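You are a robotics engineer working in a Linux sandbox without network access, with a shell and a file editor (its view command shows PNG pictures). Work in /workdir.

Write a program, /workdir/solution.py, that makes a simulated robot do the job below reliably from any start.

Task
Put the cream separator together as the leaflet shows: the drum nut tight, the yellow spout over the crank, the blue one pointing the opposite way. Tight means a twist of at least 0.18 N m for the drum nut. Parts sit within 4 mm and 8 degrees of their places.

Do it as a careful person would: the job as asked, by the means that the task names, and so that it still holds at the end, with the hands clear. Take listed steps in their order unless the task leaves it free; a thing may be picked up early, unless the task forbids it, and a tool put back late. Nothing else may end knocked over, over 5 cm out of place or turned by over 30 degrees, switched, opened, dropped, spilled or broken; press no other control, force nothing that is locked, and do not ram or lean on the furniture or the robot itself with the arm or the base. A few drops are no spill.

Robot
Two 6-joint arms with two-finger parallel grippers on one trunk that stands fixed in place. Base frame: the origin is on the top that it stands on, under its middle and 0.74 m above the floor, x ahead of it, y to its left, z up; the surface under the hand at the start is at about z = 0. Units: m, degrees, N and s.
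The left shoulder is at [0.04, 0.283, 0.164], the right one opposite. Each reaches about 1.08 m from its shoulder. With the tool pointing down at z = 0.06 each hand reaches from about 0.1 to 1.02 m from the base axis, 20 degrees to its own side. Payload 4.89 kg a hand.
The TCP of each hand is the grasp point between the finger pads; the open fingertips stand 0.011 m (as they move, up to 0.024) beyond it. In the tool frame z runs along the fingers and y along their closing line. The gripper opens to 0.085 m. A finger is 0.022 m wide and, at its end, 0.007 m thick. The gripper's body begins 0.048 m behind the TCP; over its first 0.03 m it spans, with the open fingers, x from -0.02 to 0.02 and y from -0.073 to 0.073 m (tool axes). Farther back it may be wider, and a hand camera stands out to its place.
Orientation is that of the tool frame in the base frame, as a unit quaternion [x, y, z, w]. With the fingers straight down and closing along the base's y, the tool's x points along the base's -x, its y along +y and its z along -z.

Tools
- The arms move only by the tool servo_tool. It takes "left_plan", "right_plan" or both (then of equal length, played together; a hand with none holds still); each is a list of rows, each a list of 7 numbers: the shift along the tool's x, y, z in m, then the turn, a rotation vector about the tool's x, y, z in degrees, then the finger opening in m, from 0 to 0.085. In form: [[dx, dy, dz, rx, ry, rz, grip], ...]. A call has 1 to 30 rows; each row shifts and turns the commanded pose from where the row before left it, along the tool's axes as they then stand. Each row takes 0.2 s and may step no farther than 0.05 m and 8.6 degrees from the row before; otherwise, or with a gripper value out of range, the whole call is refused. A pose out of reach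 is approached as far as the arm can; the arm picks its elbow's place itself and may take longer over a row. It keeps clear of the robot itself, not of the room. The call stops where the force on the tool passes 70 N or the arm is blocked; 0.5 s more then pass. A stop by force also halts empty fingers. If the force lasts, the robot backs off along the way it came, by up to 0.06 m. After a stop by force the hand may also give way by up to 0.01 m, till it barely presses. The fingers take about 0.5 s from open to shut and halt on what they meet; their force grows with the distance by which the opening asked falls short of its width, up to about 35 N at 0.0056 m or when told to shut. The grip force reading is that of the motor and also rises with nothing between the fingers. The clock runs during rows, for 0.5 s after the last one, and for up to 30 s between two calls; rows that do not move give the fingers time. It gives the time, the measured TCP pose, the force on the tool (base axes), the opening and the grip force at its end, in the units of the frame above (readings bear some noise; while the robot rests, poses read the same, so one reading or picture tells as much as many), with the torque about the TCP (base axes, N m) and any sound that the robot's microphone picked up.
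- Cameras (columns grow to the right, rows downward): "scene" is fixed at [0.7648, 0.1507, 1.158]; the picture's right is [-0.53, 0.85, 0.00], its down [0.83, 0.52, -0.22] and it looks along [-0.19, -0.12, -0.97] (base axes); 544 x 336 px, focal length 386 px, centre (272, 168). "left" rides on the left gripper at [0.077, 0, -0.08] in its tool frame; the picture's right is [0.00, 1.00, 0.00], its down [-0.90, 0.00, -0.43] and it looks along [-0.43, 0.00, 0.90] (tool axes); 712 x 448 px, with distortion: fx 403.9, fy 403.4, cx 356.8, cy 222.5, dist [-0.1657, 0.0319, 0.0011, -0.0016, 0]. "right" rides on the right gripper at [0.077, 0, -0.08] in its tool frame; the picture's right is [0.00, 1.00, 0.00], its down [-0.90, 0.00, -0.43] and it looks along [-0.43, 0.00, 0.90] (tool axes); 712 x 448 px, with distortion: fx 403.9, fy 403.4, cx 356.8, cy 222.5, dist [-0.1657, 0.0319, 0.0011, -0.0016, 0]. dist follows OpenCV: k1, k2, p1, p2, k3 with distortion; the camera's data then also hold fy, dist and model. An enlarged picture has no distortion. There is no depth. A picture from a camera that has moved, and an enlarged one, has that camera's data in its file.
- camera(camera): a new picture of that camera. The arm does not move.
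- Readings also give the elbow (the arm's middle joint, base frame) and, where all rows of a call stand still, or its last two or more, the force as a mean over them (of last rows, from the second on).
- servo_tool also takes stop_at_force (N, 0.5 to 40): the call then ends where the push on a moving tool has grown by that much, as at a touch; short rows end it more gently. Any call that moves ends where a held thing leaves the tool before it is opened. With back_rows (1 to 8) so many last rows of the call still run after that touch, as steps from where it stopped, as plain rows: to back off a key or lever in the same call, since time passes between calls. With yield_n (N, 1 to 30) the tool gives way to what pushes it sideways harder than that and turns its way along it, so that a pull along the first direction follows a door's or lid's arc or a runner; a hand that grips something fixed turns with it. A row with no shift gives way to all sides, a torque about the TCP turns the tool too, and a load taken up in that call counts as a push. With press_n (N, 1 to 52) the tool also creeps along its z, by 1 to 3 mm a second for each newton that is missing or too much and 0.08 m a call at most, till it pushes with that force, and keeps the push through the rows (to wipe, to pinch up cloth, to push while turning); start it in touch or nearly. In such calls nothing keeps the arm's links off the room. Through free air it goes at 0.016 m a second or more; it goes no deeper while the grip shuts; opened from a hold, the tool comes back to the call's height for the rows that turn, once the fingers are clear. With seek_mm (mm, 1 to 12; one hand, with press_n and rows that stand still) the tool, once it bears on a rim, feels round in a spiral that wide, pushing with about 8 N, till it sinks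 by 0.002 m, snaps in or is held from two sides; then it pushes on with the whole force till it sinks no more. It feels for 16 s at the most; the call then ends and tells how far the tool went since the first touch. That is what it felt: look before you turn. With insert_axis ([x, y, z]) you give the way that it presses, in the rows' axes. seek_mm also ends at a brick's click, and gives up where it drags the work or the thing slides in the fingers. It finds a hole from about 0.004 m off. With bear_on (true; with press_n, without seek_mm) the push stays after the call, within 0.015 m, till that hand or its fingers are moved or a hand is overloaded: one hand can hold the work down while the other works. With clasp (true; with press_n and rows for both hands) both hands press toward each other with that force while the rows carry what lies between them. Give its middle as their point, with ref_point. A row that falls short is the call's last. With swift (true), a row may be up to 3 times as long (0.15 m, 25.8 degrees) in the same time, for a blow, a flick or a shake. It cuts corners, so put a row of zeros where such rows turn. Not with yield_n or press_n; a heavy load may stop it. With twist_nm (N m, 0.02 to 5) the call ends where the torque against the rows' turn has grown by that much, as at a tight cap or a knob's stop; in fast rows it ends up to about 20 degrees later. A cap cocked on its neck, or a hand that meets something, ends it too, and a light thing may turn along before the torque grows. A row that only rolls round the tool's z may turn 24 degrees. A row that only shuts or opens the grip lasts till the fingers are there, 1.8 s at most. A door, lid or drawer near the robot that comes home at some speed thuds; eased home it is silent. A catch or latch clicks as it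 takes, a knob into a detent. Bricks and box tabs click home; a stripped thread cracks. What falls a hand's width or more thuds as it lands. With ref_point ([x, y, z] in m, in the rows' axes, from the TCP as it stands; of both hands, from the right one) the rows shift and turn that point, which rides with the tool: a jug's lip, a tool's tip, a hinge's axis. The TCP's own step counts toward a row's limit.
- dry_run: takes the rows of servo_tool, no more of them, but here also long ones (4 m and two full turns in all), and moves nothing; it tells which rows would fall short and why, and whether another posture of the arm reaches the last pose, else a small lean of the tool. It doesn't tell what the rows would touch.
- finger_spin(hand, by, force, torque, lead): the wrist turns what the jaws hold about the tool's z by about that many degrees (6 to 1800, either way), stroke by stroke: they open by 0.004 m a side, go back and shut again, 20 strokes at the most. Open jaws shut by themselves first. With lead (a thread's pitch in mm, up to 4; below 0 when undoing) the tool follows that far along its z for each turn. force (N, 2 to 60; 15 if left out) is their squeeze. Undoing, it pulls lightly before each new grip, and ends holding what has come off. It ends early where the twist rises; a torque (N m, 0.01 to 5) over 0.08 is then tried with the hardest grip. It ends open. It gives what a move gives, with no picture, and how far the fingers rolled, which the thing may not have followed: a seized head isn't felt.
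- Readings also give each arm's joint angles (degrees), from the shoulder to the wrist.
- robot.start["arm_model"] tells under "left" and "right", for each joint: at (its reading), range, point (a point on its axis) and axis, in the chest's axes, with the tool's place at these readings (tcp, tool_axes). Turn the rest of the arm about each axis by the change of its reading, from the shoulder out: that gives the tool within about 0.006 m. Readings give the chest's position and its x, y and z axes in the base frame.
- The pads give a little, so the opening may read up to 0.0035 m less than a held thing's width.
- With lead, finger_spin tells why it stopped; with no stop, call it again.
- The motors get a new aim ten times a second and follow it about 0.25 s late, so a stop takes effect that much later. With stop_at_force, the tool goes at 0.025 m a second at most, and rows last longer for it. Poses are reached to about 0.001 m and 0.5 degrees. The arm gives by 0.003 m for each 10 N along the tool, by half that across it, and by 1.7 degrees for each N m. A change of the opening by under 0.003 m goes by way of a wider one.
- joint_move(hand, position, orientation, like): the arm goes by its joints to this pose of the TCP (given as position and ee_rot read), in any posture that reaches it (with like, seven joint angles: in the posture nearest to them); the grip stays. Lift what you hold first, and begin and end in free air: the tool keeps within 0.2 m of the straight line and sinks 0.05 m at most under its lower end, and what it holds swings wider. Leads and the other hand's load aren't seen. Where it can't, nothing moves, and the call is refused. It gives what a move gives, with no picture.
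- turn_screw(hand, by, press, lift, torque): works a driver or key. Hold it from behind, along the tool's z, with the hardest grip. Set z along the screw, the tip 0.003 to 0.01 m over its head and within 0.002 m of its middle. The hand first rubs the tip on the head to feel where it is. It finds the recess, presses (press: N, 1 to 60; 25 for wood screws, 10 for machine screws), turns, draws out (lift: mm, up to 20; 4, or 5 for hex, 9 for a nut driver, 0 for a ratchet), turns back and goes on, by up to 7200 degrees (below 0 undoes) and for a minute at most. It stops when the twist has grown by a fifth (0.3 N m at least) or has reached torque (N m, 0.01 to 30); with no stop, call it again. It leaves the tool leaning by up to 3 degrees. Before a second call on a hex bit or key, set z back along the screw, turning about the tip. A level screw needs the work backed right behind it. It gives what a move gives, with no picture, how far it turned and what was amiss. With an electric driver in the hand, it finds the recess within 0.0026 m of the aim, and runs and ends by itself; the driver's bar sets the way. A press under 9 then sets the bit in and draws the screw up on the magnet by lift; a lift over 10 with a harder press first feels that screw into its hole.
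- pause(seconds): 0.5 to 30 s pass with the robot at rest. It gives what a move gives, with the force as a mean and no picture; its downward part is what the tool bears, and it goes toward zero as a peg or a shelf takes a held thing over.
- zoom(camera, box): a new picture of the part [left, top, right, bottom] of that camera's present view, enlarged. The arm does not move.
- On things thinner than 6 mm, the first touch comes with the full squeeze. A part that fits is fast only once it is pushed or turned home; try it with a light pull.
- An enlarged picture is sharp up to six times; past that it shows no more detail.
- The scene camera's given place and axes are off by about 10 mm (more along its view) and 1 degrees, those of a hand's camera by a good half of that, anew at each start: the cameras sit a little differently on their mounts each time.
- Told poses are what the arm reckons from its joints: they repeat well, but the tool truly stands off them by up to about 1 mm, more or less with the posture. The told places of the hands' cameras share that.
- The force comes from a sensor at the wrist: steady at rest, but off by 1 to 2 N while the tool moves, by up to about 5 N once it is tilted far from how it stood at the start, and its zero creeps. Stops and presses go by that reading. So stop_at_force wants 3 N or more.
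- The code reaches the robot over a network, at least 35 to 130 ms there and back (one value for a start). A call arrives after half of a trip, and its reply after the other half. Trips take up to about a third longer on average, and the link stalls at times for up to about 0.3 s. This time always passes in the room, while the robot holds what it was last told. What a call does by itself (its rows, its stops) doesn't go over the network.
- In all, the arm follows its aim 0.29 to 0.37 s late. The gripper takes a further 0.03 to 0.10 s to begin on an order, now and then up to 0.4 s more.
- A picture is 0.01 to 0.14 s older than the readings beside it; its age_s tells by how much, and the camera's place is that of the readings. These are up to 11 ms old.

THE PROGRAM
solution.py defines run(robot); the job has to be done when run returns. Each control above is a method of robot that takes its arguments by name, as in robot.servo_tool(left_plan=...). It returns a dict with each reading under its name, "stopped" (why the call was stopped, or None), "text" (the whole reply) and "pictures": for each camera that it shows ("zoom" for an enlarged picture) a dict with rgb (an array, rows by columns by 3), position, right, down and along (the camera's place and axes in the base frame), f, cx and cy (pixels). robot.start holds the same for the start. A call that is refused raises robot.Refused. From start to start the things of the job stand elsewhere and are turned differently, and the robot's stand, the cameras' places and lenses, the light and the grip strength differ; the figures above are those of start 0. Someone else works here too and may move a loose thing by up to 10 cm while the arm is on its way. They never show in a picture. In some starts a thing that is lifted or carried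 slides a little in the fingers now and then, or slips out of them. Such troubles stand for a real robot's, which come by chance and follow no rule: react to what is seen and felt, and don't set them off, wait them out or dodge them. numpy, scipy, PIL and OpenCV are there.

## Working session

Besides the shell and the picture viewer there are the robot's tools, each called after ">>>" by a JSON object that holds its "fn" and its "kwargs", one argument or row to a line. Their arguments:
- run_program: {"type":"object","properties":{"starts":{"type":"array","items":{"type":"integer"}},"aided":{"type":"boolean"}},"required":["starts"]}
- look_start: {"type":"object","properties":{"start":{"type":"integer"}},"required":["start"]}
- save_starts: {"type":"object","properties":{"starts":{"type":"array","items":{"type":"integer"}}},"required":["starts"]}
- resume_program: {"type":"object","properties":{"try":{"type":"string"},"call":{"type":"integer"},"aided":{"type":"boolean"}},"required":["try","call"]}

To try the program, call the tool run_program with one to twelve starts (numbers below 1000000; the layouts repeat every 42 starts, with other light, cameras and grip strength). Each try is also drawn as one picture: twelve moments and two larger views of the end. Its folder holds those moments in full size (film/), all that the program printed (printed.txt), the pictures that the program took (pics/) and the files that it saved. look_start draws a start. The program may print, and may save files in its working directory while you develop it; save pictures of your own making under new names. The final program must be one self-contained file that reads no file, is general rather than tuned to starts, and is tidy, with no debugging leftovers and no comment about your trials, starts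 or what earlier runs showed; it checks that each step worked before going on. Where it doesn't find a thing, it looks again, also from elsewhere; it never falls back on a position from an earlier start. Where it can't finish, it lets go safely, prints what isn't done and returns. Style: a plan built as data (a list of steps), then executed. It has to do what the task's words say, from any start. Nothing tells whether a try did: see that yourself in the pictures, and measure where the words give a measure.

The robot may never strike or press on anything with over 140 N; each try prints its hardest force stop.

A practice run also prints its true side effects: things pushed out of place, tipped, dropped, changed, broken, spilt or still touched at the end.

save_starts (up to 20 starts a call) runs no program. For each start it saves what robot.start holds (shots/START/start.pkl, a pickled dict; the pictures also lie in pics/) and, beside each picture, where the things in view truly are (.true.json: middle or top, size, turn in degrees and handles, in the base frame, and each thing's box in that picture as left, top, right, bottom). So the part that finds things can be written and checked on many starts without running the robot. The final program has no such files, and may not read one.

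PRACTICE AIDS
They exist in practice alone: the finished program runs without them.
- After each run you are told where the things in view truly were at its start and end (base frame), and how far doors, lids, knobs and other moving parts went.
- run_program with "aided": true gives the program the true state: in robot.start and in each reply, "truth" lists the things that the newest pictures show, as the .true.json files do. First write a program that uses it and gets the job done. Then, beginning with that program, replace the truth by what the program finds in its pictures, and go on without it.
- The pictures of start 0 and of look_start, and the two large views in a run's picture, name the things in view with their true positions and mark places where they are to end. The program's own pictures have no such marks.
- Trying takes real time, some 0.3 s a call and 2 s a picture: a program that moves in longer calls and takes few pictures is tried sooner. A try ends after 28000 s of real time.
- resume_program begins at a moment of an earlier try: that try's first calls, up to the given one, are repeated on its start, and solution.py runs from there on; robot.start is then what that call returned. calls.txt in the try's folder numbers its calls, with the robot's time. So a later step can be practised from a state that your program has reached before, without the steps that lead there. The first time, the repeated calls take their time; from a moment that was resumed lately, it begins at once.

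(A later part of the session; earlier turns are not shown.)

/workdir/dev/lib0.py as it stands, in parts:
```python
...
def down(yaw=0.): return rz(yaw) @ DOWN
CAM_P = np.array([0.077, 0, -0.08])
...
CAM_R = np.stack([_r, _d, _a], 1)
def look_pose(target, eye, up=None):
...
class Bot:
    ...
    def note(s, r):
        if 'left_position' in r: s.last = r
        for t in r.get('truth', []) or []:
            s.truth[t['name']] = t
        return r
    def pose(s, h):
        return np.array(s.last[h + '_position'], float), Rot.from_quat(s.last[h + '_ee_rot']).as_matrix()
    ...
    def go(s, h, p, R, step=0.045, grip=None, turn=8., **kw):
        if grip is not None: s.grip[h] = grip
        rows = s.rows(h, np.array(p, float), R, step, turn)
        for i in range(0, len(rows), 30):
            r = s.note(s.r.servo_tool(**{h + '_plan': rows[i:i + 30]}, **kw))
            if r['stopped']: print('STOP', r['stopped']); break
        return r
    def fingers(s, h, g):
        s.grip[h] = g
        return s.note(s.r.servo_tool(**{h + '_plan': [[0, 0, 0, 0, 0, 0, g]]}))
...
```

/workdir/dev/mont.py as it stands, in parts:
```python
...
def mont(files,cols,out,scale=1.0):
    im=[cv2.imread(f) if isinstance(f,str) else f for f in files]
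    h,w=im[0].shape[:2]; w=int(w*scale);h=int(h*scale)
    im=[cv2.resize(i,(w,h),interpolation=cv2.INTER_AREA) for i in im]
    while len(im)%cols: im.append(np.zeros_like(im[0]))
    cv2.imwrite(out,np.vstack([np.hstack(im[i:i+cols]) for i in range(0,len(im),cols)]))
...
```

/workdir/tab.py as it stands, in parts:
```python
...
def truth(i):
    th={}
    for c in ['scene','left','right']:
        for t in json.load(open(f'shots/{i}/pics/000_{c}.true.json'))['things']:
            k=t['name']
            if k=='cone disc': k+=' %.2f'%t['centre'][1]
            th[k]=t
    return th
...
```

View /workdir/pics/a.png

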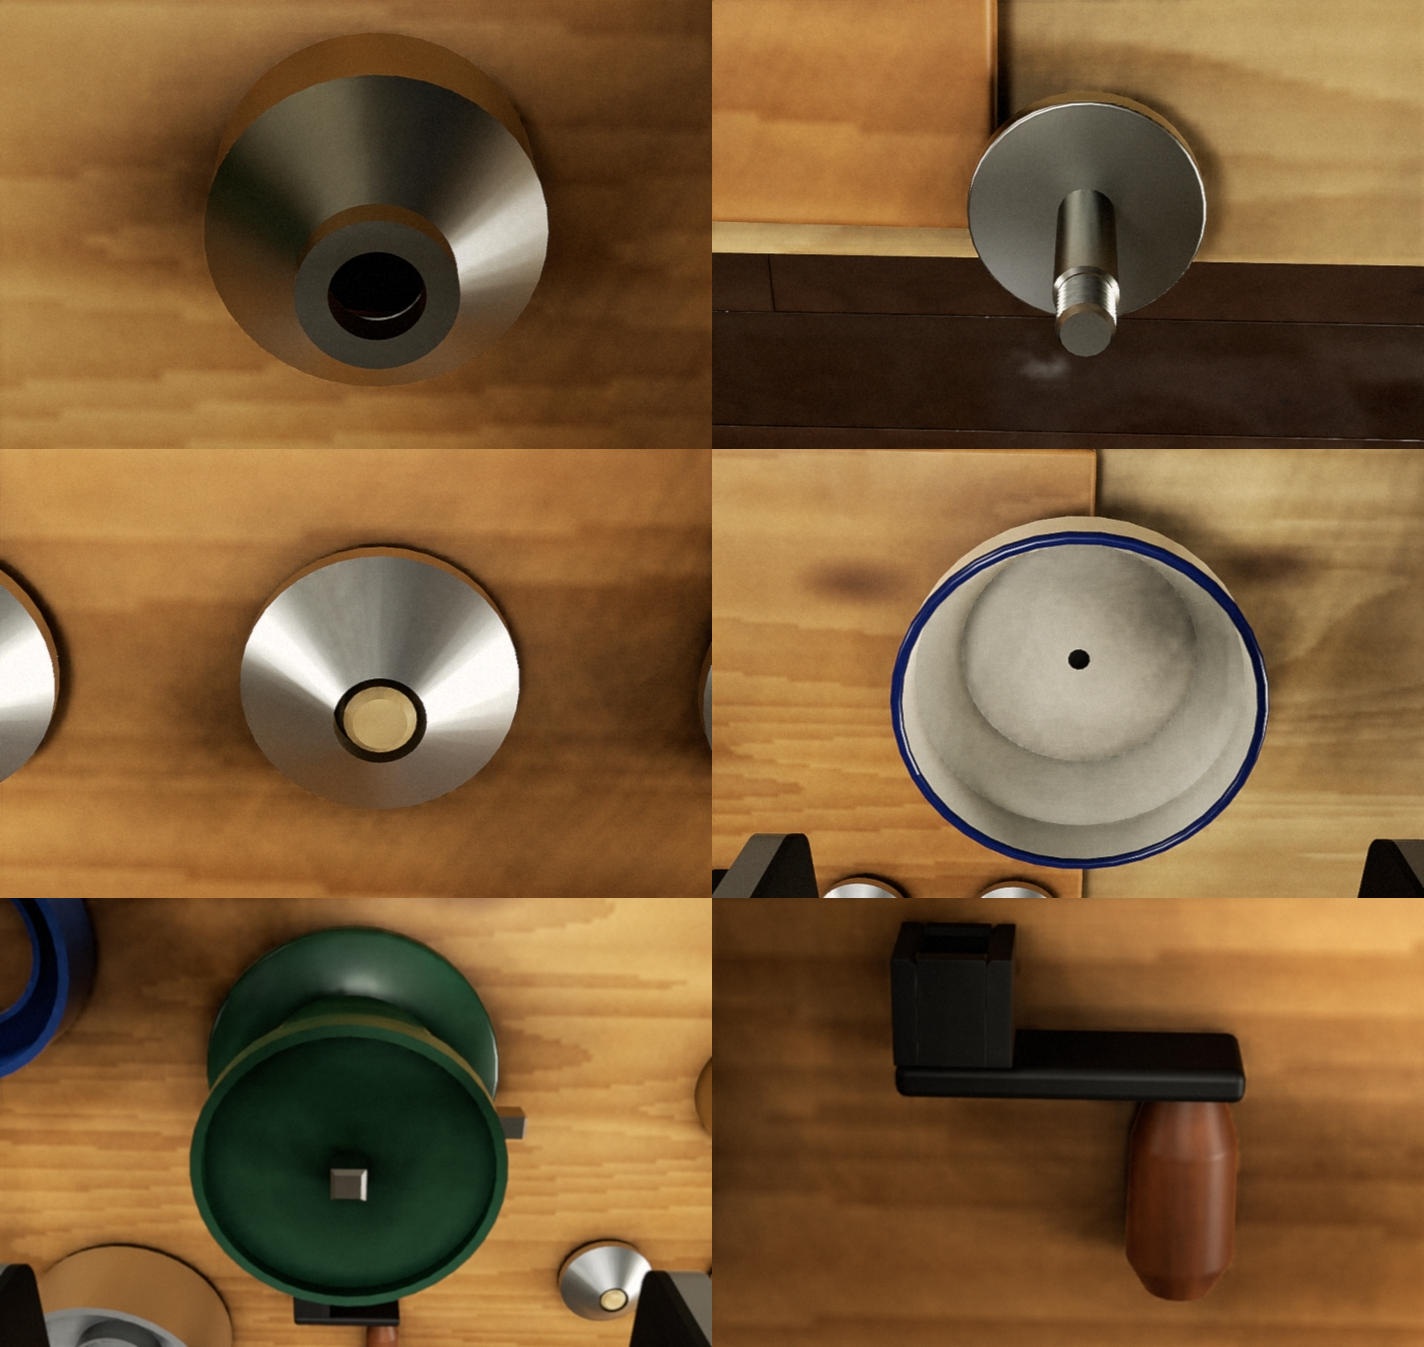

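View /workdir/pics/b.png

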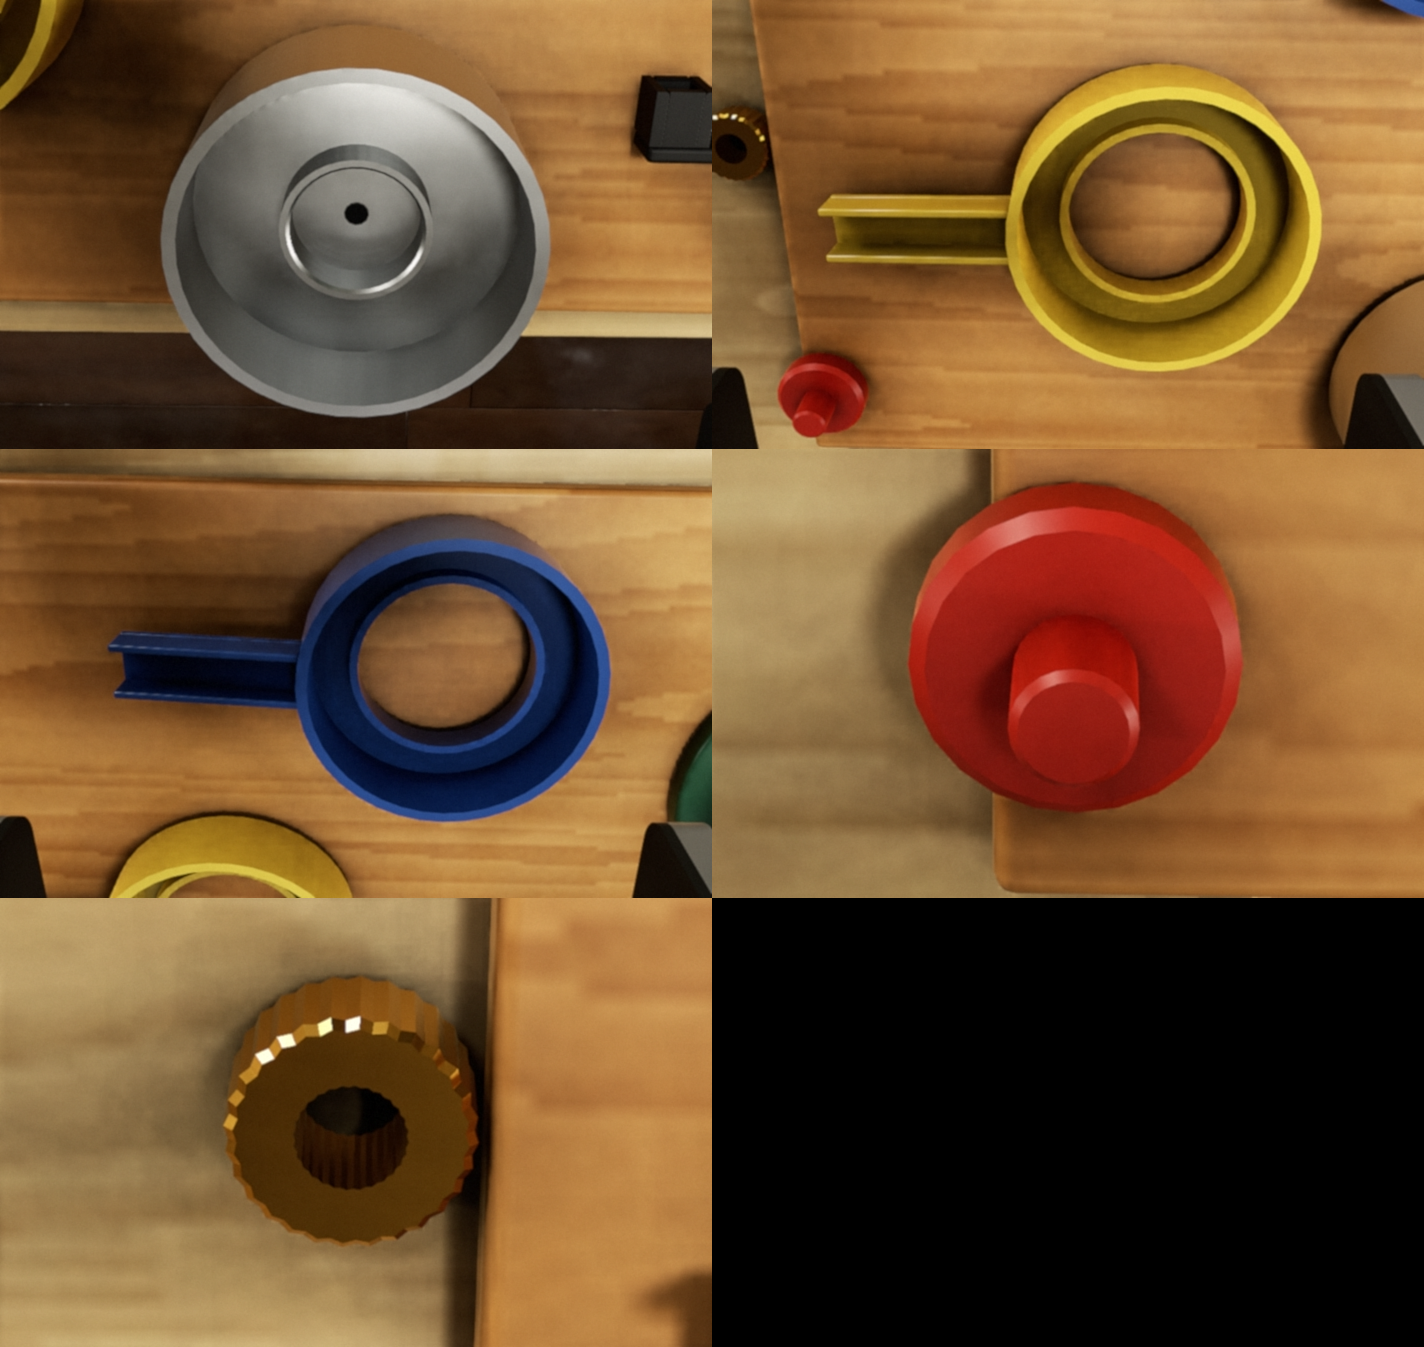

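```bash
cd /workdir
cat > dev/m.py <<'EOF'
import pickle,numpy as np,cv2
from scipy.spatial.transform import Rotation as Rot
for h in ['left','right']:
    P=[];Q=[]
    for i in list(range(20))+list(range(42,62)):
        s=pickle.load(open(f'shots/{i}/start.pkl','rb'))
        R=Rot.from_quat(s[h+'_ee_rot']).as_matrix(); p=np.array(s[h+'_position']); c=s['pictures'][h]
        P.append(R.T@(c['position']-p)); Q.append(R.T@np.stack([c['right'],c['down'],c['along']],1))
    print(h,np.mean(P,0),np.std(P,0)); print(np.mean(Q,0).round(5),np.std(Q,0).round(5))
ims=[pickle.load(open(f'shots/{i}/start.pkl','rb'))['pictures'][h]['rgb'][:,:,::-1] for i in [1,2,3,44,45,46] for h in ['left','right']]
import sys; sys.path.append('dev'); from mont import mont
mont(ims,3,'pics/a.png',0.72)
EOF
python3 dev/m.py; python3 -c "import torch" ; pip list 2>/dev/null | head -50
```

```text
left [ 0.07677909  0.00010386 -0.08018547] [0.00093228 0.0007321  0.00035209]
[[-7.0000e-05 -9.0260e-01 -4.3052e-01]
 [ 1.0000e+00 -7.0000e-05 -3.0000e-05]
 [-1.0000e-05 -4.3052e-01  9.0259e-01]] [[0.00101 0.00039 0.00085]
 [0.      0.00103 0.00099]
 [0.00102 0.00085 0.00039]]
right [ 7.69039402e-02  5.38312153e-05 -8.03479970e-02] [0.00046254 0.0003817  0.00045396]
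[[ 6.0000e-05 -9.0254e-01 -4.3061e-01]
 [ 1.0000e+00 -4.0000e-05  2.1000e-04]
 [-2.0000e-04 -4.3061e-01  9.0254e-01]] [[0.0011  0.00041 0.00089]
 [0.      0.00106 0.00102]
 [0.00097 0.00089 0.00041]]Traceback (most recent call last):
  File "<string>", line 1, in <module>
    import torch
ModuleNotFoundError: No module named 'torch'
```

View /workdir/pics/a.png

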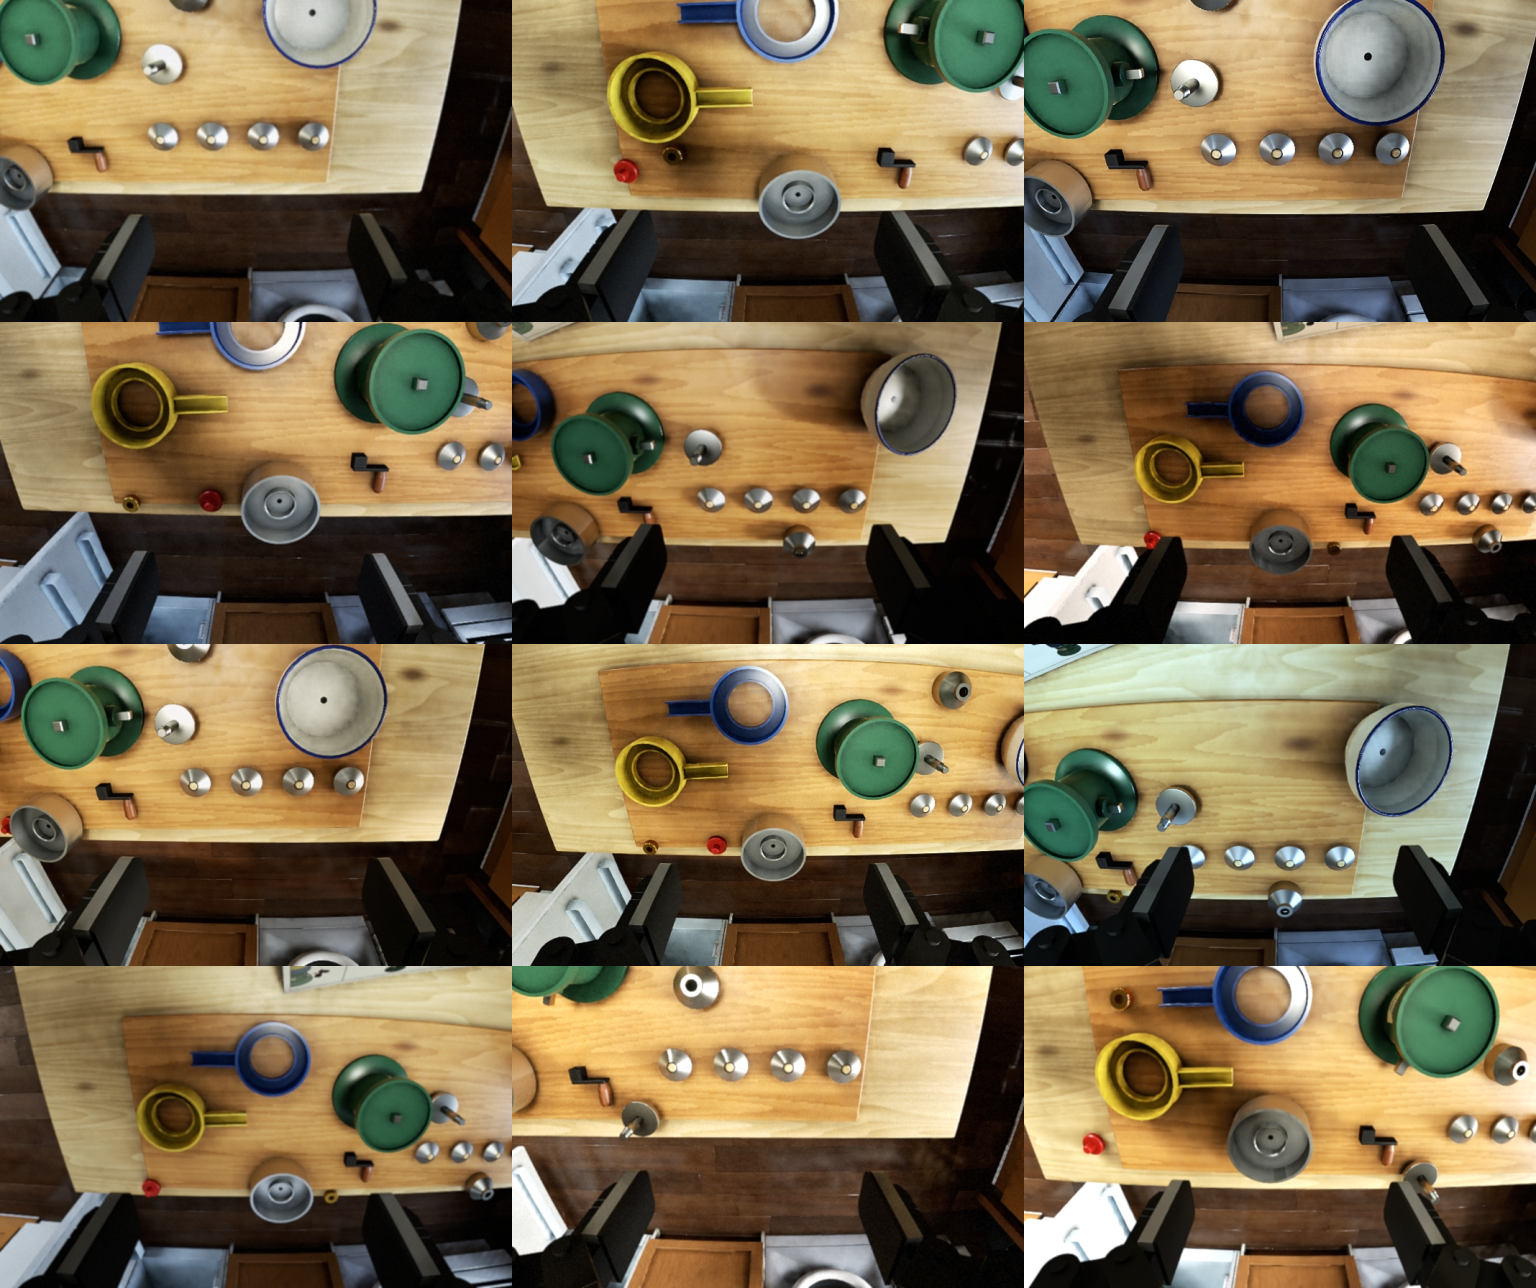

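```bash
cd /workdir; cat >> dev/lib0.py <<'EOF'

def sph(az, el):
    az, el = np.radians(az), np.radians(el)
    return np.array([np.cos(el) * np.cos(az), np.cos(el) * np.sin(az), np.sin(el)])
SHOTS = []
def snap(b, h, tag, c=None, half=None):
    b.note(b.r.pause(seconds=0.6))
    if c is None: box = [0, 0, 712, 448]
    else:
        p, R = b.pose(h)
        q = (R @ CAM_R).T @ (np.array(c) - p - R @ CAM_P)
        xn = q[:2] / q[2]; xn = xn * (1 - .1657 * (xn @ xn))
        u, v = 356.8 + 404 * xn[0], 222.5 + 404 * xn[1]
        w = min(355, max(60, half / q[2] * 404 / .63)); hh = w * .629
        u = np.clip(u, w, 712 - w); v = np.clip(v, hh, 448 - hh)
        box = [int(u - w), int(v - hh), int(u + w), int(v + hh)]
    r = b.note(b.r.zoom(camera=h, box=box))
    d = dict(r['pictures']['zoom']); d.update(tag=tag, hand=h, box=box, poses={k: b.pose(k) for k in ('left', 'right')}, gap={k: b.last[k + '_finger_gap'] for k in ('left', 'right')}, truth=r.get('truth'), keys=list(r))
    SHOTS.append(d)
    pickle.dump(SHOTS, open('shots.pkl', 'wb'))
    return d
EOF
cat > dev/e2.py <<'EOF'
def run(robot):
    b = Bot(robot)
    T = dict(b.truth)
    S = np.array([T['separator stand']['centre'][0], T['separator stand']['centre'][1], 0.11])
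    home = {'left': np.array([.5, .4, .35]), 'right': np.array([.5, -.45, .35])}
    for h in home: b.go(h, home[h], down())
    for h, sg in (('left', 1), ('right', -1)):
        snap(b, h, 'full')
        for yaw, el, dist in [(0, 65, .25), (0, 88, .22), (-60 * sg, 60, .25), (-110 * sg, 70, .33), (-90 * sg, 45, .25), (60 * sg, 80, .2), (90 * sg, 65, .25)]:
            eye = S + dist * sph(180 + yaw, el)
            p, R = look_pose(S, eye)
            b.go(h, p, R)
            snap(b, h, 'stand', S, .085)
        b.go(h, S + [0, 0, .25], down())
        b.go(h, home[h], down())
    # side views of the stand
    c = S - [0, 0, .04]
    for az, el in ((90, 22), (45, 22)):
        p, R = look_pose(c, c + .27 * sph(az, el))
        b.go('left', p + [0, 0, .1], R); b.go('left', p, R)
        snap(b, 'left', 'standside', c, .075)
        snap(b, 'left', 'shaft', S + [0, .05, -.05], .02)
    b.go('left', home['left'], down())
    def show(h, o, name, half, dz=0.):
        sg = 1 if h == 'left' else -1
        H = np.array([.55, 0.02 * sg, .34])
        b.go(h, H, b.pose(h)[1])
        c = H + dz
        for az, el in ((-90 * sg, 0), (-90 * sg, -35), (-50 * sg, 10)):
            p, R = look_pose(c, c + .27 * sph(az, el))
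            b.go(o, p, R)
            snap(b, o, name, c, half)
        snap(b, h, name + ' own')
        p, R = look_pose(c, c + .4 * sph(-90 * sg, 20))
        b.go(o, p, R)
    def take(h, o, name, p, yaw, op, half, dz):
        p = np.array(p)
        b.go(h, [p[0], p[1], .3], down(yaw), grip=op)
        b.go(h, p + [0, 0, .04], down(yaw))
        b.go(h, p, down(yaw), stop_at_force=8); b.show(h, name + ' down')
        p = b.pose(h)[0]
        b.fingers(h, 0); b.show(h, name + ' grip')
        b.go(h, [p[0], p[1], .34], down(yaw)); b.note(robot.pause(seconds=1)); b.show(h, name + ' lifted')
        show(h, o, name, half, np.array(dz))
        b.go(h, [p[0], p[1], .34], down(yaw))
        b.go(h, p + [0, 0, .03], down(yaw))
        b.go(h, p, down(yaw), stop_at_force=6)
        b.fingers(h, op)
        b.go(h, [p[0], p[1], .34], down(yaw))
    def at(n, d, z): return np.array([T[n]['centre'][0] + d[0], T[n]['centre'][1] + d[1], z])
    discs = [t for t in robot.start['truth'] if t['name'] == 'cone disc']
    T['cone disc'] = discs[1]
    take('left', 'right', 'base', at('drum base', (0, 0), .06), 0, .04, .055, [0, 0, -.025])
    take('left', 'right', 'hood', at('drum hood', (0, 0), .036), 0, .08, .04, [0, 0, 0])
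    take('left', 'right', 'disc', at('cone disc', (0, 0), .036), 90, .07, .035, [0, 0, -.005])
    take('left', 'right', 'bowl', at('separator milk bowl', (0, .068), .075), 0, .03, .08, [0, -.068, -.03])
    b.go('left', home['left'], down()); b.go('right', home['right'], down())
    take('right', 'left', 'chamber', at('float chamber', (0, -.054), .065), 0, .03, .07, [0, .054, -.025])
    take('right', 'left', 'blue', at('skim milk spout', (-.054, .035), .05), 90, .02, .08, [.054, 0, -.02])
    take('right', 'left', 'float', at('milk float', (0, 0), .045), 0, .03, .03, [0, 0, -.015])
    take('right', 'left', 'nut', at('drum nut', (0, 0), .022), 90, .045, .03, [0, 0, -.012])
    take('right', 'left', 'crank', at('separator crank', (.016, .021), .036), 0, .035, .05, [-.015, -.02, -.012])
EOF
cat dev/lib0.py dev/e2.py > solution.py
```

```text
(no output)
```

>>> {"fn": "run_program", "kwargs": {
  "starts": [0],
  "aided": true
}}

```text
start 0: the program ran to its end; ended at 441 s after 283 calls; force stops 0; side effects: none; picture: runs/005_start0/film.png
truly, at the start (base frame, m): separator stand middle [0.495, -0.058, 0.071], turned 89.0 degrees; drum base middle [0.695, 0.372, 0.041], turned -64.0 degrees; cone disc middle [0.612, 0.075, 0.028], turned 89.0 degrees; cone disc middle [0.612, 0.155, 0.028], turned 89.0 degrees; cone disc middle [0.613, 0.235, 0.028], turned 89.0 degrees; cone disc middle [0.614, 0.315, 0.028], turned 89.0 degrees; drum hood middle [0.503, 0.134, 0.036], turned 92.0 degrees; skim milk spout middle [0.433, -0.263, 0.033], turned -91.0 degrees; cream spout middle [0.568, -0.354, 0.033], turned -88.0 degrees; float chamber middle [0.649, -0.182, 0.042], turned -96.0 degrees; milk float middle [0.659, -0.461, 0.028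], turned 0.0 degrees; separator milk bowl middle [0.462, 0.346, 0.046], turned -68.0 degrees; separator crank middle [0.641, -0.062, 0.023], turned 89.0 degrees; drum nut middle [0.547, -0.485, 0.007], turned -4.0 degrees; separator board middle [0.535, -0.059, 0.019], turned 89.0 degrees; cream separator leaflet middle [0.215, -0.138, 0.133], turned 98.0 degrees
truly, at the end (base frame, m): separator stand middle [0.495, -0.058, 0.071], turned 89.0 degrees; drum base middle [0.695, 0.372, 0.041], turned -63.0 degrees; cone disc middle [0.612, 0.075, 0.028], turned 89.0 degrees; cone disc middle [0.612, 0.155, 0.028], turned 89.0 degrees; cone disc middle [0.613, 0.235, 0.028], turned 89.0 degrees; cone disc middle [0.614, 0.315, 0.028], turned 89.0 degrees; drum hood middle [0.505, 0.115, 0.036], turned -65.0 degrees; skim milk spout middle [0.434, -0.263, 0.033], turned -91.0 degrees; cream spout middle [0.568, -0.354, 0.033], turned -88.0 degrees; float chamber middle [0.648, -0.182, 0.042], turned -96.0 degrees; milk float middle [0.659, -0.461, 0.028], turned 1.0 degrees; separator milk bowl middle [0.463, 0.347, 0.046], turned -68.0 degrees; separator crank middle [0.641, -0.06, 0.023], turned 90.0 degrees; drum nut middle [0.547, -0.484, 0.007], turned -5.0 degrees; separator board middle [0.535, -0.059, 0.019], turned 89.0 degrees
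2, -0.6, 1.9] T [0.02, 0.17, 0.03] gap 0.0048 32.5 stop None
chamber lifted t 259.4 p [0.6486, -0.2355, 0.3399] F [-0.4, -0.1, -0.4] T [-0.06, -0.07, 0.0] gap 0.0048 32.2 stop None
STOP stopped in row 1 (right hand): the force on the tool changed by as much as was asked; the commanded pose now lies on the row's line, as far along as the tool got
blue down t 293.9 p [0.3795, -0.2281, 0.0507] F [-0.8, -0.1, 1.4] T [0.01, -0.04, 0.0] gap 0.0201 0.0 stop stopped in row 1 (right hand): the force on the tool changed by as much as was asked; the commanded pose now lies on the row's line, as far along as the tool got
blue grip t 295.1 p [0.3796, -0.2282, 0.0507] F [0.2, -0.4, 0.7] T [0.02, -0.07, -0.02] gap 0.0051 32.7 stop None
blue lifted t 298.9 p [0.378, -0.2276, 0.34] F [-0.2, 0.0, -1.0] T [0.03, 0.04, 0.0] gap 0.0051 32.7 stop None
STOP stopped in row 1 (right hand): the force on the tool changed by as much as was asked; the commanded pose now lies on the row's line, as far along as the tool got
float down t 331.7 p [0.6597, -0.4612, 0.0496] F [0.2, -0.6, 1.8] T [0.07, -0.01, 0.02] gap 0.03 0.1 stop stopped in row 1 (right hand): the force on the tool changed by as much as was asked; the commanded pose now lies on the row's line, as far along as the tool got
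float grip t 333.1 p [0.6598, -0.4611, 0.0507] F [0.1, -0.2, 2.3] T [0.01, 0.0, 0.02] gap 0.0141 34.4 stop None
float lifted t 337.0 p [0.6584, -0.46, 0.3381] F [-0.4, -0.4, 0.2] T [0.06, -0.07, 0.0] gap 0.0141 34.7 stop None
nut down t 371.2 p [0.5472, -0.4858, 0.0222] F [0.2, 0.1, 0.2] T [-0.03, 0.02, 0.02] gap 0.0456 0.1 stop None
nut grip t 372.6 p [0.5478, -0.4856, 0.024] F [2.2, -0.1, 4.2] T [0.06, 0.02, 0.0] gap 0.0279 34.8 stop None
nut lifted t 376.6 p [0.5458, -0.486, 0.338] F [0.1, -0.6, -1.1] T [0.1, 0.0, 0.0] gap 0.0279 34.9 stop None
STOP stopped in row 1 (right hand): the force on the tool changed by as much as was asked; the commanded pose now lies on the row's line, as far along as the tool got
crank down t 411.9 p [0.6569, -0.0407, 0.0376] F [-0.2, -0.2, 2.0] T [0.04, -0.05, 0.01] gap 0.0348 0.0 stop stopped in row 1 (right hand): the force on the tool changed by as much as was asked; the commanded pose now lies on the row's line, as far along as the tool got
crank grip t 413.1 p [0.657, -0.0411, 0.0386] F [-0.2, -1.1, 3.5] T [-0.01, 0.03, 0.04] gap 0.0183 35.1 stop None
crank lifted t 416.9 p [0.6569, -0.0403, 0.3391] F [-0.4, -0.6, -0.1] T [0.1, -0.06, 0.01] gap 0.0183 35.3 stop None
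```

```bash
cd /workdir; grep -v ^STOP runs/005_start0/printed.txt | cut -c1-150 | head -16; ls runs/005_start0; cat > dev/v.py <<'EOF'
import pickle,sys; sys.path.append('dev'); from mont import mont
S=pickle.load(open(sys.argv[1],'rb'))
idx=eval(sys.argv[2])
mont([S[i]['rgb'][:,:,::-1] for i in idx],int(sys.argv[3]),'pics/a.png',float(sys.argv[4]))
EOF
python3 -c "
import pickle
S=pickle.load(open('runs/005_start0/shots.pkl','rb'))
print([(i,s['tag']) for i,s in enumerate(S)]); print(S[1]['keys'])"; python3 dev/v.py runs/005_start0/shots.pkl "range(16,36)" 4 0.55
```

```text
base down t 98.7 p [0.6948, 0.3716, 0.0603] F [-0.3, -0.2, 0.4] T [0.01, -0.04, 0.0] gap 0.0405 0.0 stop None
base grip t 99.9 p [0.6949, 0.3715, 0.0603] F [-0.4, -0.6, -0.2] T [0.02, -0.05, 0.01] gap 0.0141 35.0 stop None
base lifted t 103.7 p [0.6953, 0.3716, 0.3403] F [0.4, 0.1, -2.6] T [-0.02, 0.03, -0.02] gap 0.0141 34.5 stop None
hood down t 137.2 p [0.5022, 0.1338, 0.0707] F [0.1, -0.9, 1.5] T [0.1, 0.04, 0.03] gap 0.0804 0.3 stop stopped in row 1 (left hand): the force on the
hood grip t 138.8 p [0.5022, 0.134, 0.0704] F [0.4, 0.3, 0.0] T [-0.07, 0.04, 0.02] gap 0.0 23.2 stop None
hood lifted t 142.4 p [0.502, 0.1339, 0.3389] F [0.2, 0.2, -0.6] T [-0.04, 0.02, 0.02] gap 0.0 22.7 stop None
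disc down t 173.3 p [0.6119, 0.1547, 0.0361] F [-0.1, 0.1, 0.0] T [-0.01, -0.03, 0.04] gap 0.0699 0.0 stop None
disc grip t 175.3 p [0.6121, 0.1548, 0.0369] F [0.4, 0.3, -0.1] T [-0.01, 0.0, 0.01] gap 0.048 35.1 stop None
disc lifted t 179.2 p [0.6114, 0.1541, 0.3394] F [0.2, 0.3, -0.4] T [-0.02, 0.04, 0.0] gap 0.048 34.6 stop None
bowl down t 210.5 p [0.4618, 0.4139, 0.075] F [-0.3, 0.1, 0.0] T [-0.02, -0.04, 0.01] gap 0.0303 0.0 stop None
bowl grip t 211.9 p [0.4619, 0.4142, 0.0761] F [0.0, 0.7, 2.1] T [-0.1, 0.0, 0.03] gap 0.0063 34.6 stop None
bowl lifted t 215.5 p [0.4632, 0.412, 0.339] F [-0.1, 0.4, -2.3] T [0.08, -0.01, -0.02] gap 0.006 34.1 stop None
chamber down t 254.3 p [0.6485, -0.2351, 0.065] F [-0.1, 0.3, 0.8] T [-0.04, -0.01, 0.01] gap 0.03 0.0 stop None
chamber grip t 255.5 p [0.6485, -0.2352, 0.0651] F [0.2, -0.6, 1.9] T [0.02, 0.17, 0.03] gap 0.0048 32.5 stop None
chamber lifted t 259.4 p [0.6486, -0.2355, 0.3399] F [-0.4, -0.1, -0.4] T [-0.06, -0.07, 0.0] gap 0.0048 32.2 stop None
blue down t 293.9 p [0.3795, -0.2281, 0.0507] F [-0.8, -0.1, 1.4] T [0.01, -0.04, 0.0] gap 0.0201 0.0 stop stopped in row 1 (right hand): the force on
calls.txt
film
film.png
pics
printed.txt
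shots.pkl
solution.py
[(0, 'full'), (1, 'stand'), (2, 'stand'), (3, 'stand'), (4, 'stand'), (5, 'stand'), (6, 'stand'), (7, 'stand'), (8, 'full'), (9, 'stand'), (10, 'stand'), (11, 'stand'), (12, 'stand'), (13, 'stand'), (14, 'stand'), (15, 'stand'), (16, 'standside'), (17, 'shaft'), (18, 'standside'), (19, 'shaft'), (20, 'base'), (21, 'base'), (22, 'base'), (23, 'base own'), (24, 'hood'), (25, 'hood'), (26, 'hood'), (27, 'hood own'), (28, 'disc'), (29, 'disc'), (30, 'disc'), (31, 'disc own'), (32, 'bowl'), (33, 'bowl'), (34, 'bowl'), (35, 'bowl own'), (36, 'chamber'), (37, 'chamber'), (38, 'chamber'), (39, 'chamber own'), (40, 'blue'), (41, 'blue'), (42, 'blue'), (43, 'blue own'), (44, 'float'), (45, 'float'), (46, 'float'), (47, 'float own'), (48, 'nut'), (49, 'nut'), (50, 'nut'), (51, 'nut own'), (52, 'crank'), (53, 'crank'), (54, 'crank'), (55, 'crank own')]
['stopped', 'text', '1.51 times; it has an f, cx and cy of its own', 'truth', 'pictures']
```

View /workdir/pics/a.png

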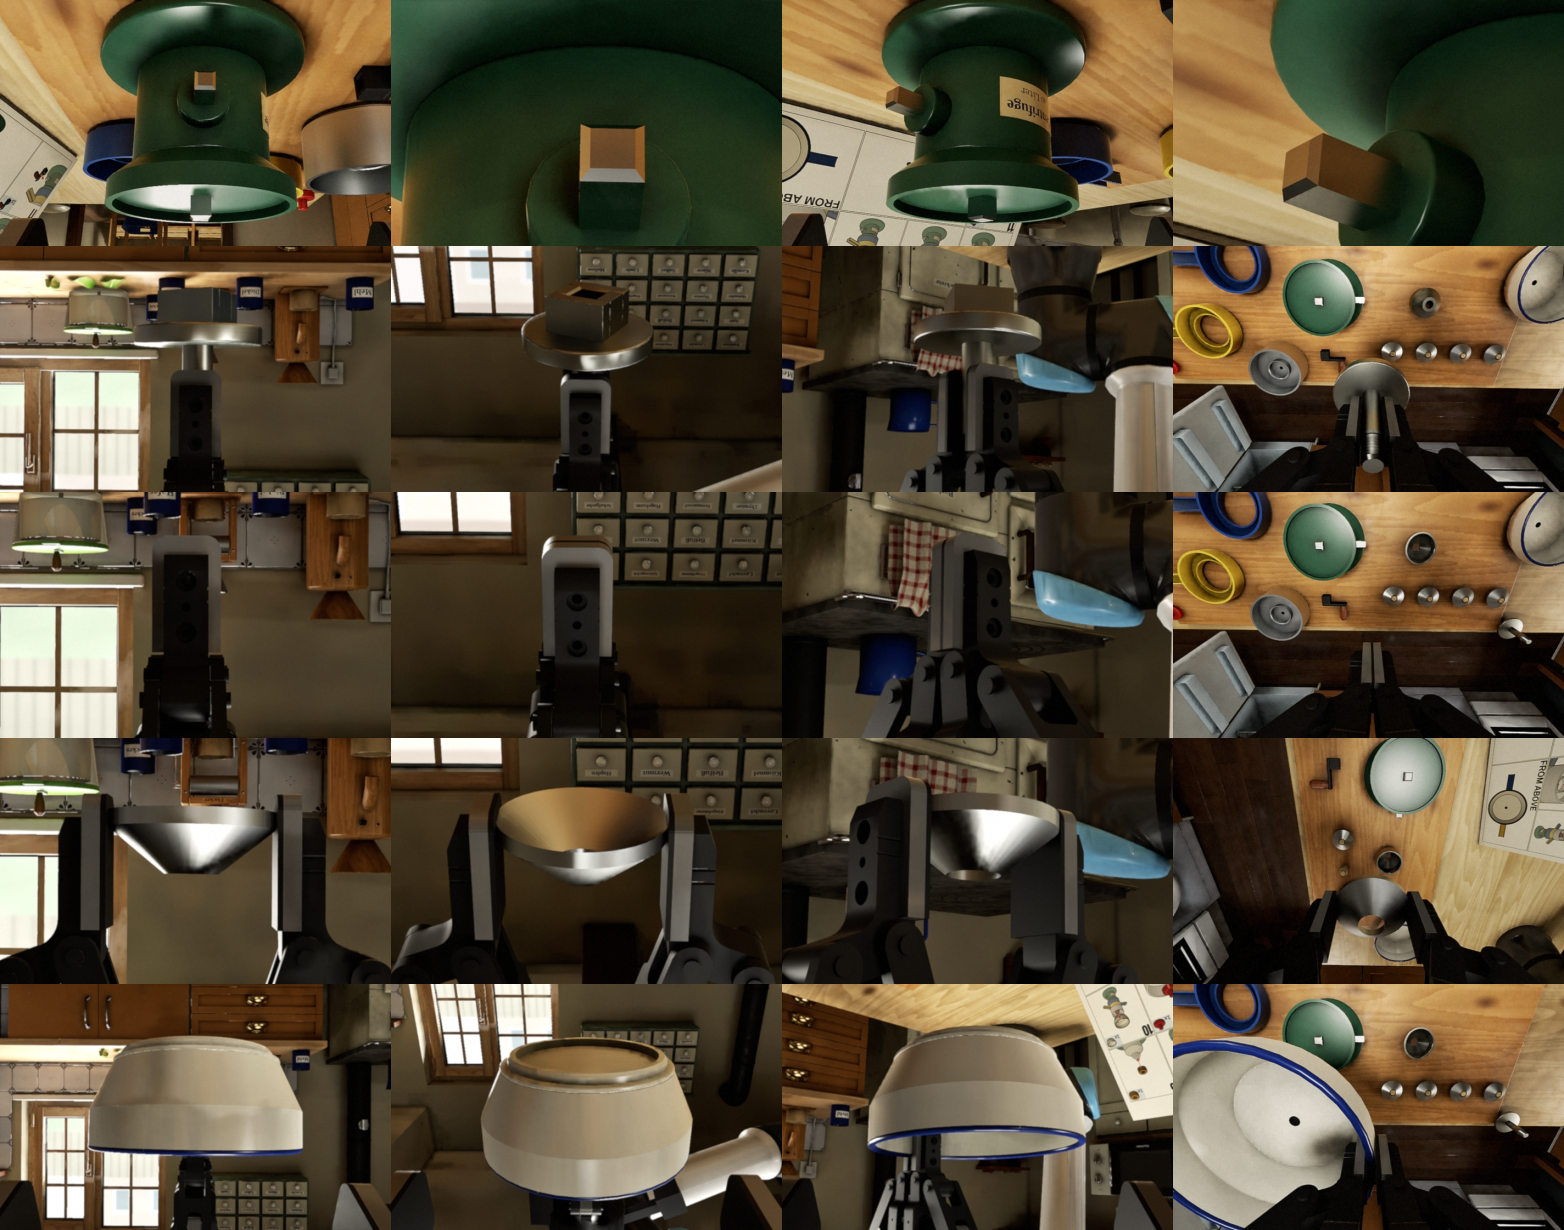

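```bash
cd /workdir; python3 -c "
import pickle
S=pickle.load(open('runs/005_start0/shots.pkl','rb'))
for i,s in enumerate(S):
    for t in s['truth'] or []:
        if t['name']=='drum hood': print(i,t['centre'],t['yaw'],t['tilt'],end='; ')
"; python3 dev/v.py runs/005_start0/shots.pkl "range(36,56)" 4 0.55
```

```text
0 [0.503, 0.134, 0.036] 92.0 0; 1 [0.503, 0.134, 0.036] 92.0 0; 2 [0.503, 0.134, 0.036] 92.0 0; 3 [0.503, 0.134, 0.036] 92.0 0; 4 [0.503, 0.134, 0.036] 92.0 0; 5 [0.503, 0.134, 0.036] 92.0 0; 6 [0.503, 0.134, 0.036] 92.0 0; 7 [0.503, 0.134, 0.036] 92.0 0; 8 [0.503, 0.134, 0.036] 92.0 0; 9 [0.503, 0.134, 0.036] 92.0 0; 10 [0.503, 0.134, 0.036] 92.0 0; 11 [0.503, 0.134, 0.036] 92.0 0; 12 [0.503, 0.134, 0.036] 92.0 0; 13 [0.503, 0.134, 0.036] 92.0 0; 14 [0.503, 0.134, 0.036] 92.0 0; 15 [0.503, 0.134, 0.036] 92.0 0; 16 [0.503, 0.134, 0.036] 92.0 0; 17 [0.503, 0.134, 0.036] 92.0 0; 18 [0.503, 0.134, 0.036] 92.0 0; 19 [0.503, 0.134, 0.036] 92.0 0; 20 [0.503, 0.134, 0.036] 92.0 0; 21 [0.503, 0.134, 0.036] 92.0 0; 22 [0.503, 0.134, 0.036] 92.0 0; 23 [0.503, 0.134, 0.036] 92.0 0; 24 [0.505, 0.115, 0.036] -66.0 180; 25 [0.505, 0.115, 0.036] -66.0 180; 26 [0.505, 0.115, 0.036] -66.0 180; 27 [0.505, 0.115, 0.036] -66.0 180; 28 [0.505, 0.115, 0.036] -65.0 180; 29 [0.505, 0.115, 0.036] -65.0 180; 30 [0.505, 0.115, 0.036] -65.0 180; 31 [0.505, 0.115, 0.036] -65.0 180; 32 [0.505, 0.115, 0.036] -65.0 180; 33 [0.505, 0.115, 0.036] -65.0 180; 34 [0.505, 0.115, 0.036] -65.0 180; 35 [0.505, 0.115, 0.036] -65.0 180; 36 [0.505, 0.115, 0.036] -65.0 180; 37 [0.505, 0.115, 0.036] -65.0 180; 38 [0.505, 0.115, 0.036] -65.0 180; 39 [0.505, 0.115, 0.036] -65.0 180; 40 [0.505, 0.115, 0.036] -65.0 180; 41 [0.505, 0.115, 0.036] -65.0 180; 42 [0.505, 0.115, 0.036] -65.0 180; 43 [0.505, 0.115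, 0.036] -65.0 180; 44 [0.505, 0.115, 0.036] -65.0 180; 45 [0.505, 0.115, 0.036] -65.0 180; 46 [0.505, 0.115, 0.036] -65.0 180; 47 [0.505, 0.115, 0.036] -65.0 180; 48 [0.505, 0.115, 0.036] -65.0 180; 49 [0.505, 0.115, 0.036] -65.0 180; 50 [0.505, 0.115, 0.036] -65.0 180; 51 [0.505, 0.115, 0.036] -65.0 180; 52 [0.505, 0.115, 0.036] -65.0 180; 53 [0.505, 0.115, 0.036] -65.0 180; 54 [0.505, 0.115, 0.036] -65.0 180; 55 [0.505, 0.115, 0.036] -65.0 180; 
```

View /workdir/pics/a.png

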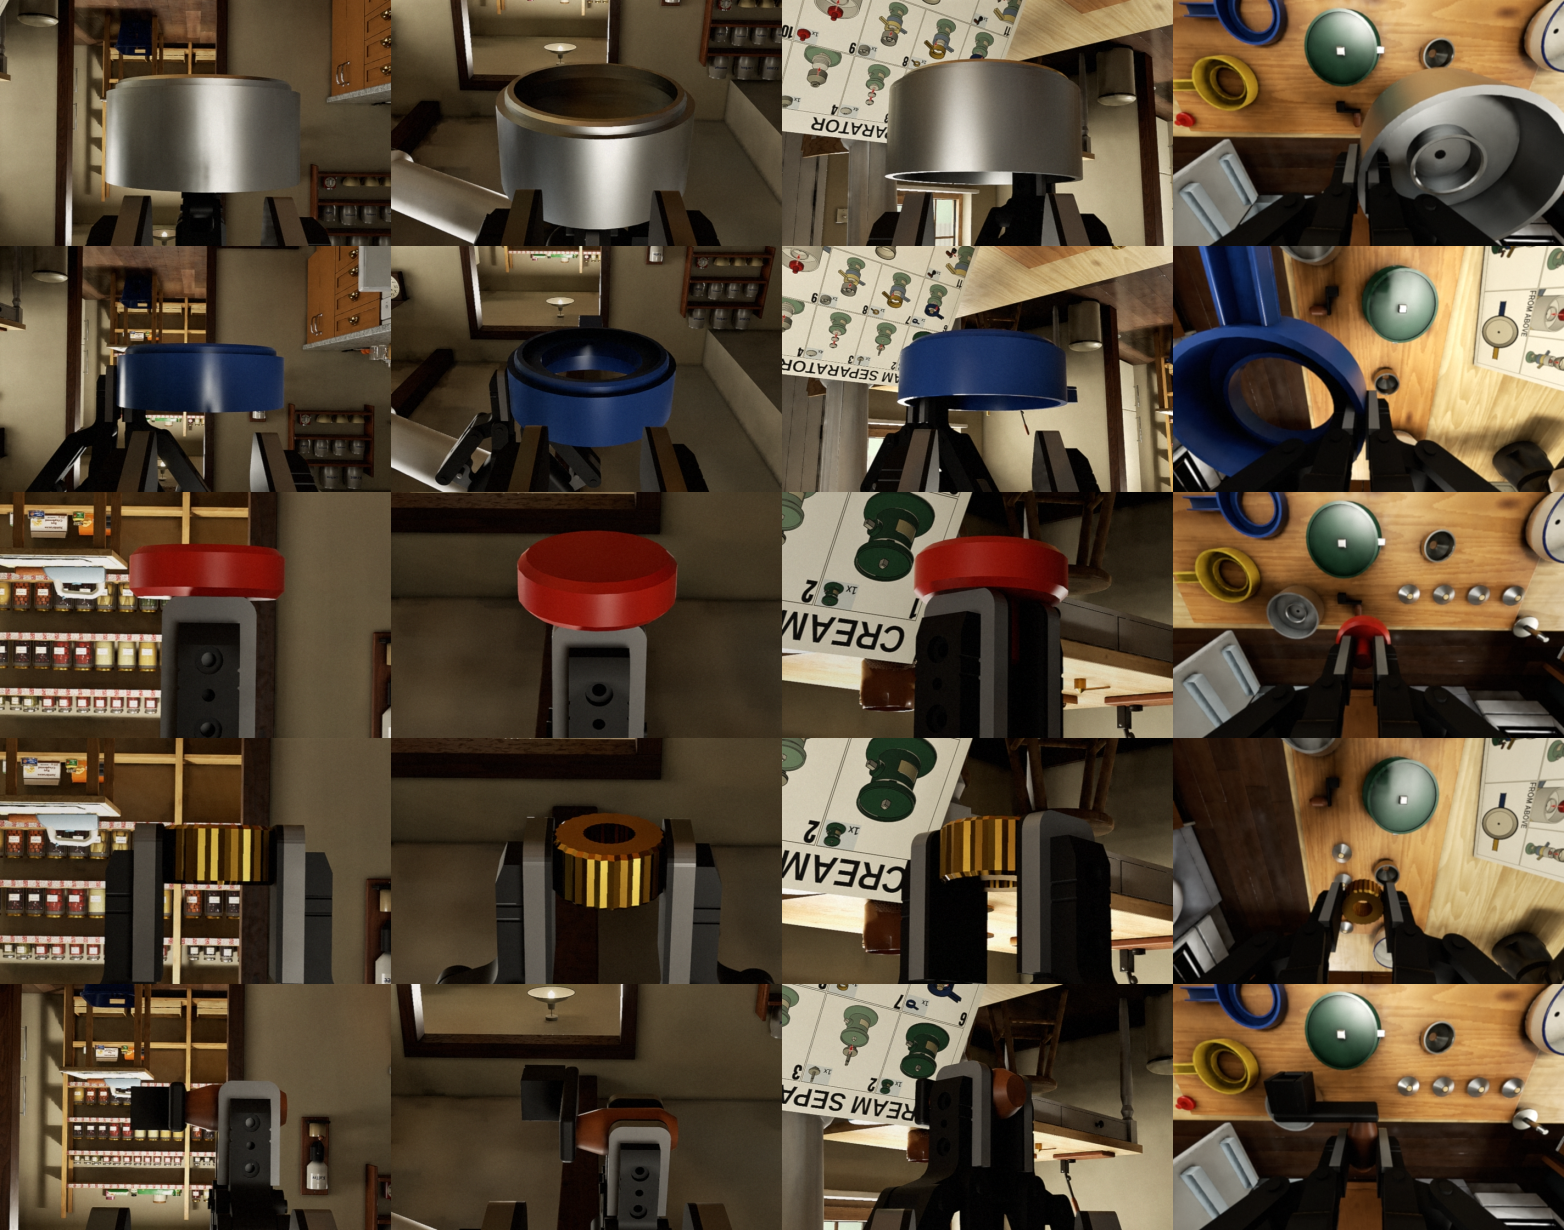

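```bash
cd /workdir; awk '$2>115 && $2<143' runs/005_start0/calls.txt | cut -c1-150
```

```text
79 116.7 s servo_tool
80 117.9 s pause
81 118.1 s zoom
82 119.3 s pause
83 119.5 s zoom
84 121.7 s servo_tool
85 124.4 s servo_tool
86 126.4 s servo_tool
87 128.4 s servo_tool
88 129.6 s servo_tool
89 131.8 s servo_tool
90 134.0 s servo_tool
91 135.8 s servo_tool
92 137.2 s servo_tool
93 138.8 s servo_tool
94 140.8 s servo_tool
95 142.4 s pause
```

```bash
cd /workdir; cat > dev/e3.py <<'EOF'
def run(robot):
    b = Bot(robot)
    def hood(tag):
        r = b.note(robot.camera(camera='scene'))
        print(tag, b.pose('left')[0], [(t['centre'], t['yaw'], t['tilt']) for t in r['truth'] if t['name'] == 'drum hood'], time.time() % 1000)
    hood('start')
    p = np.array([.503, .134, .3])
    b.go('left', p, down(0), grip=.08); hood('above')
    for z in (.25, .2, .15, .11, .076):
        p[2] = z
        b.go('left', p, down(0)); hood(z)
    b.note(robot.camera(camera='left'))
EOF
cat dev/lib0.py dev/e3.py > solution.py
```

```text
(no output)
```

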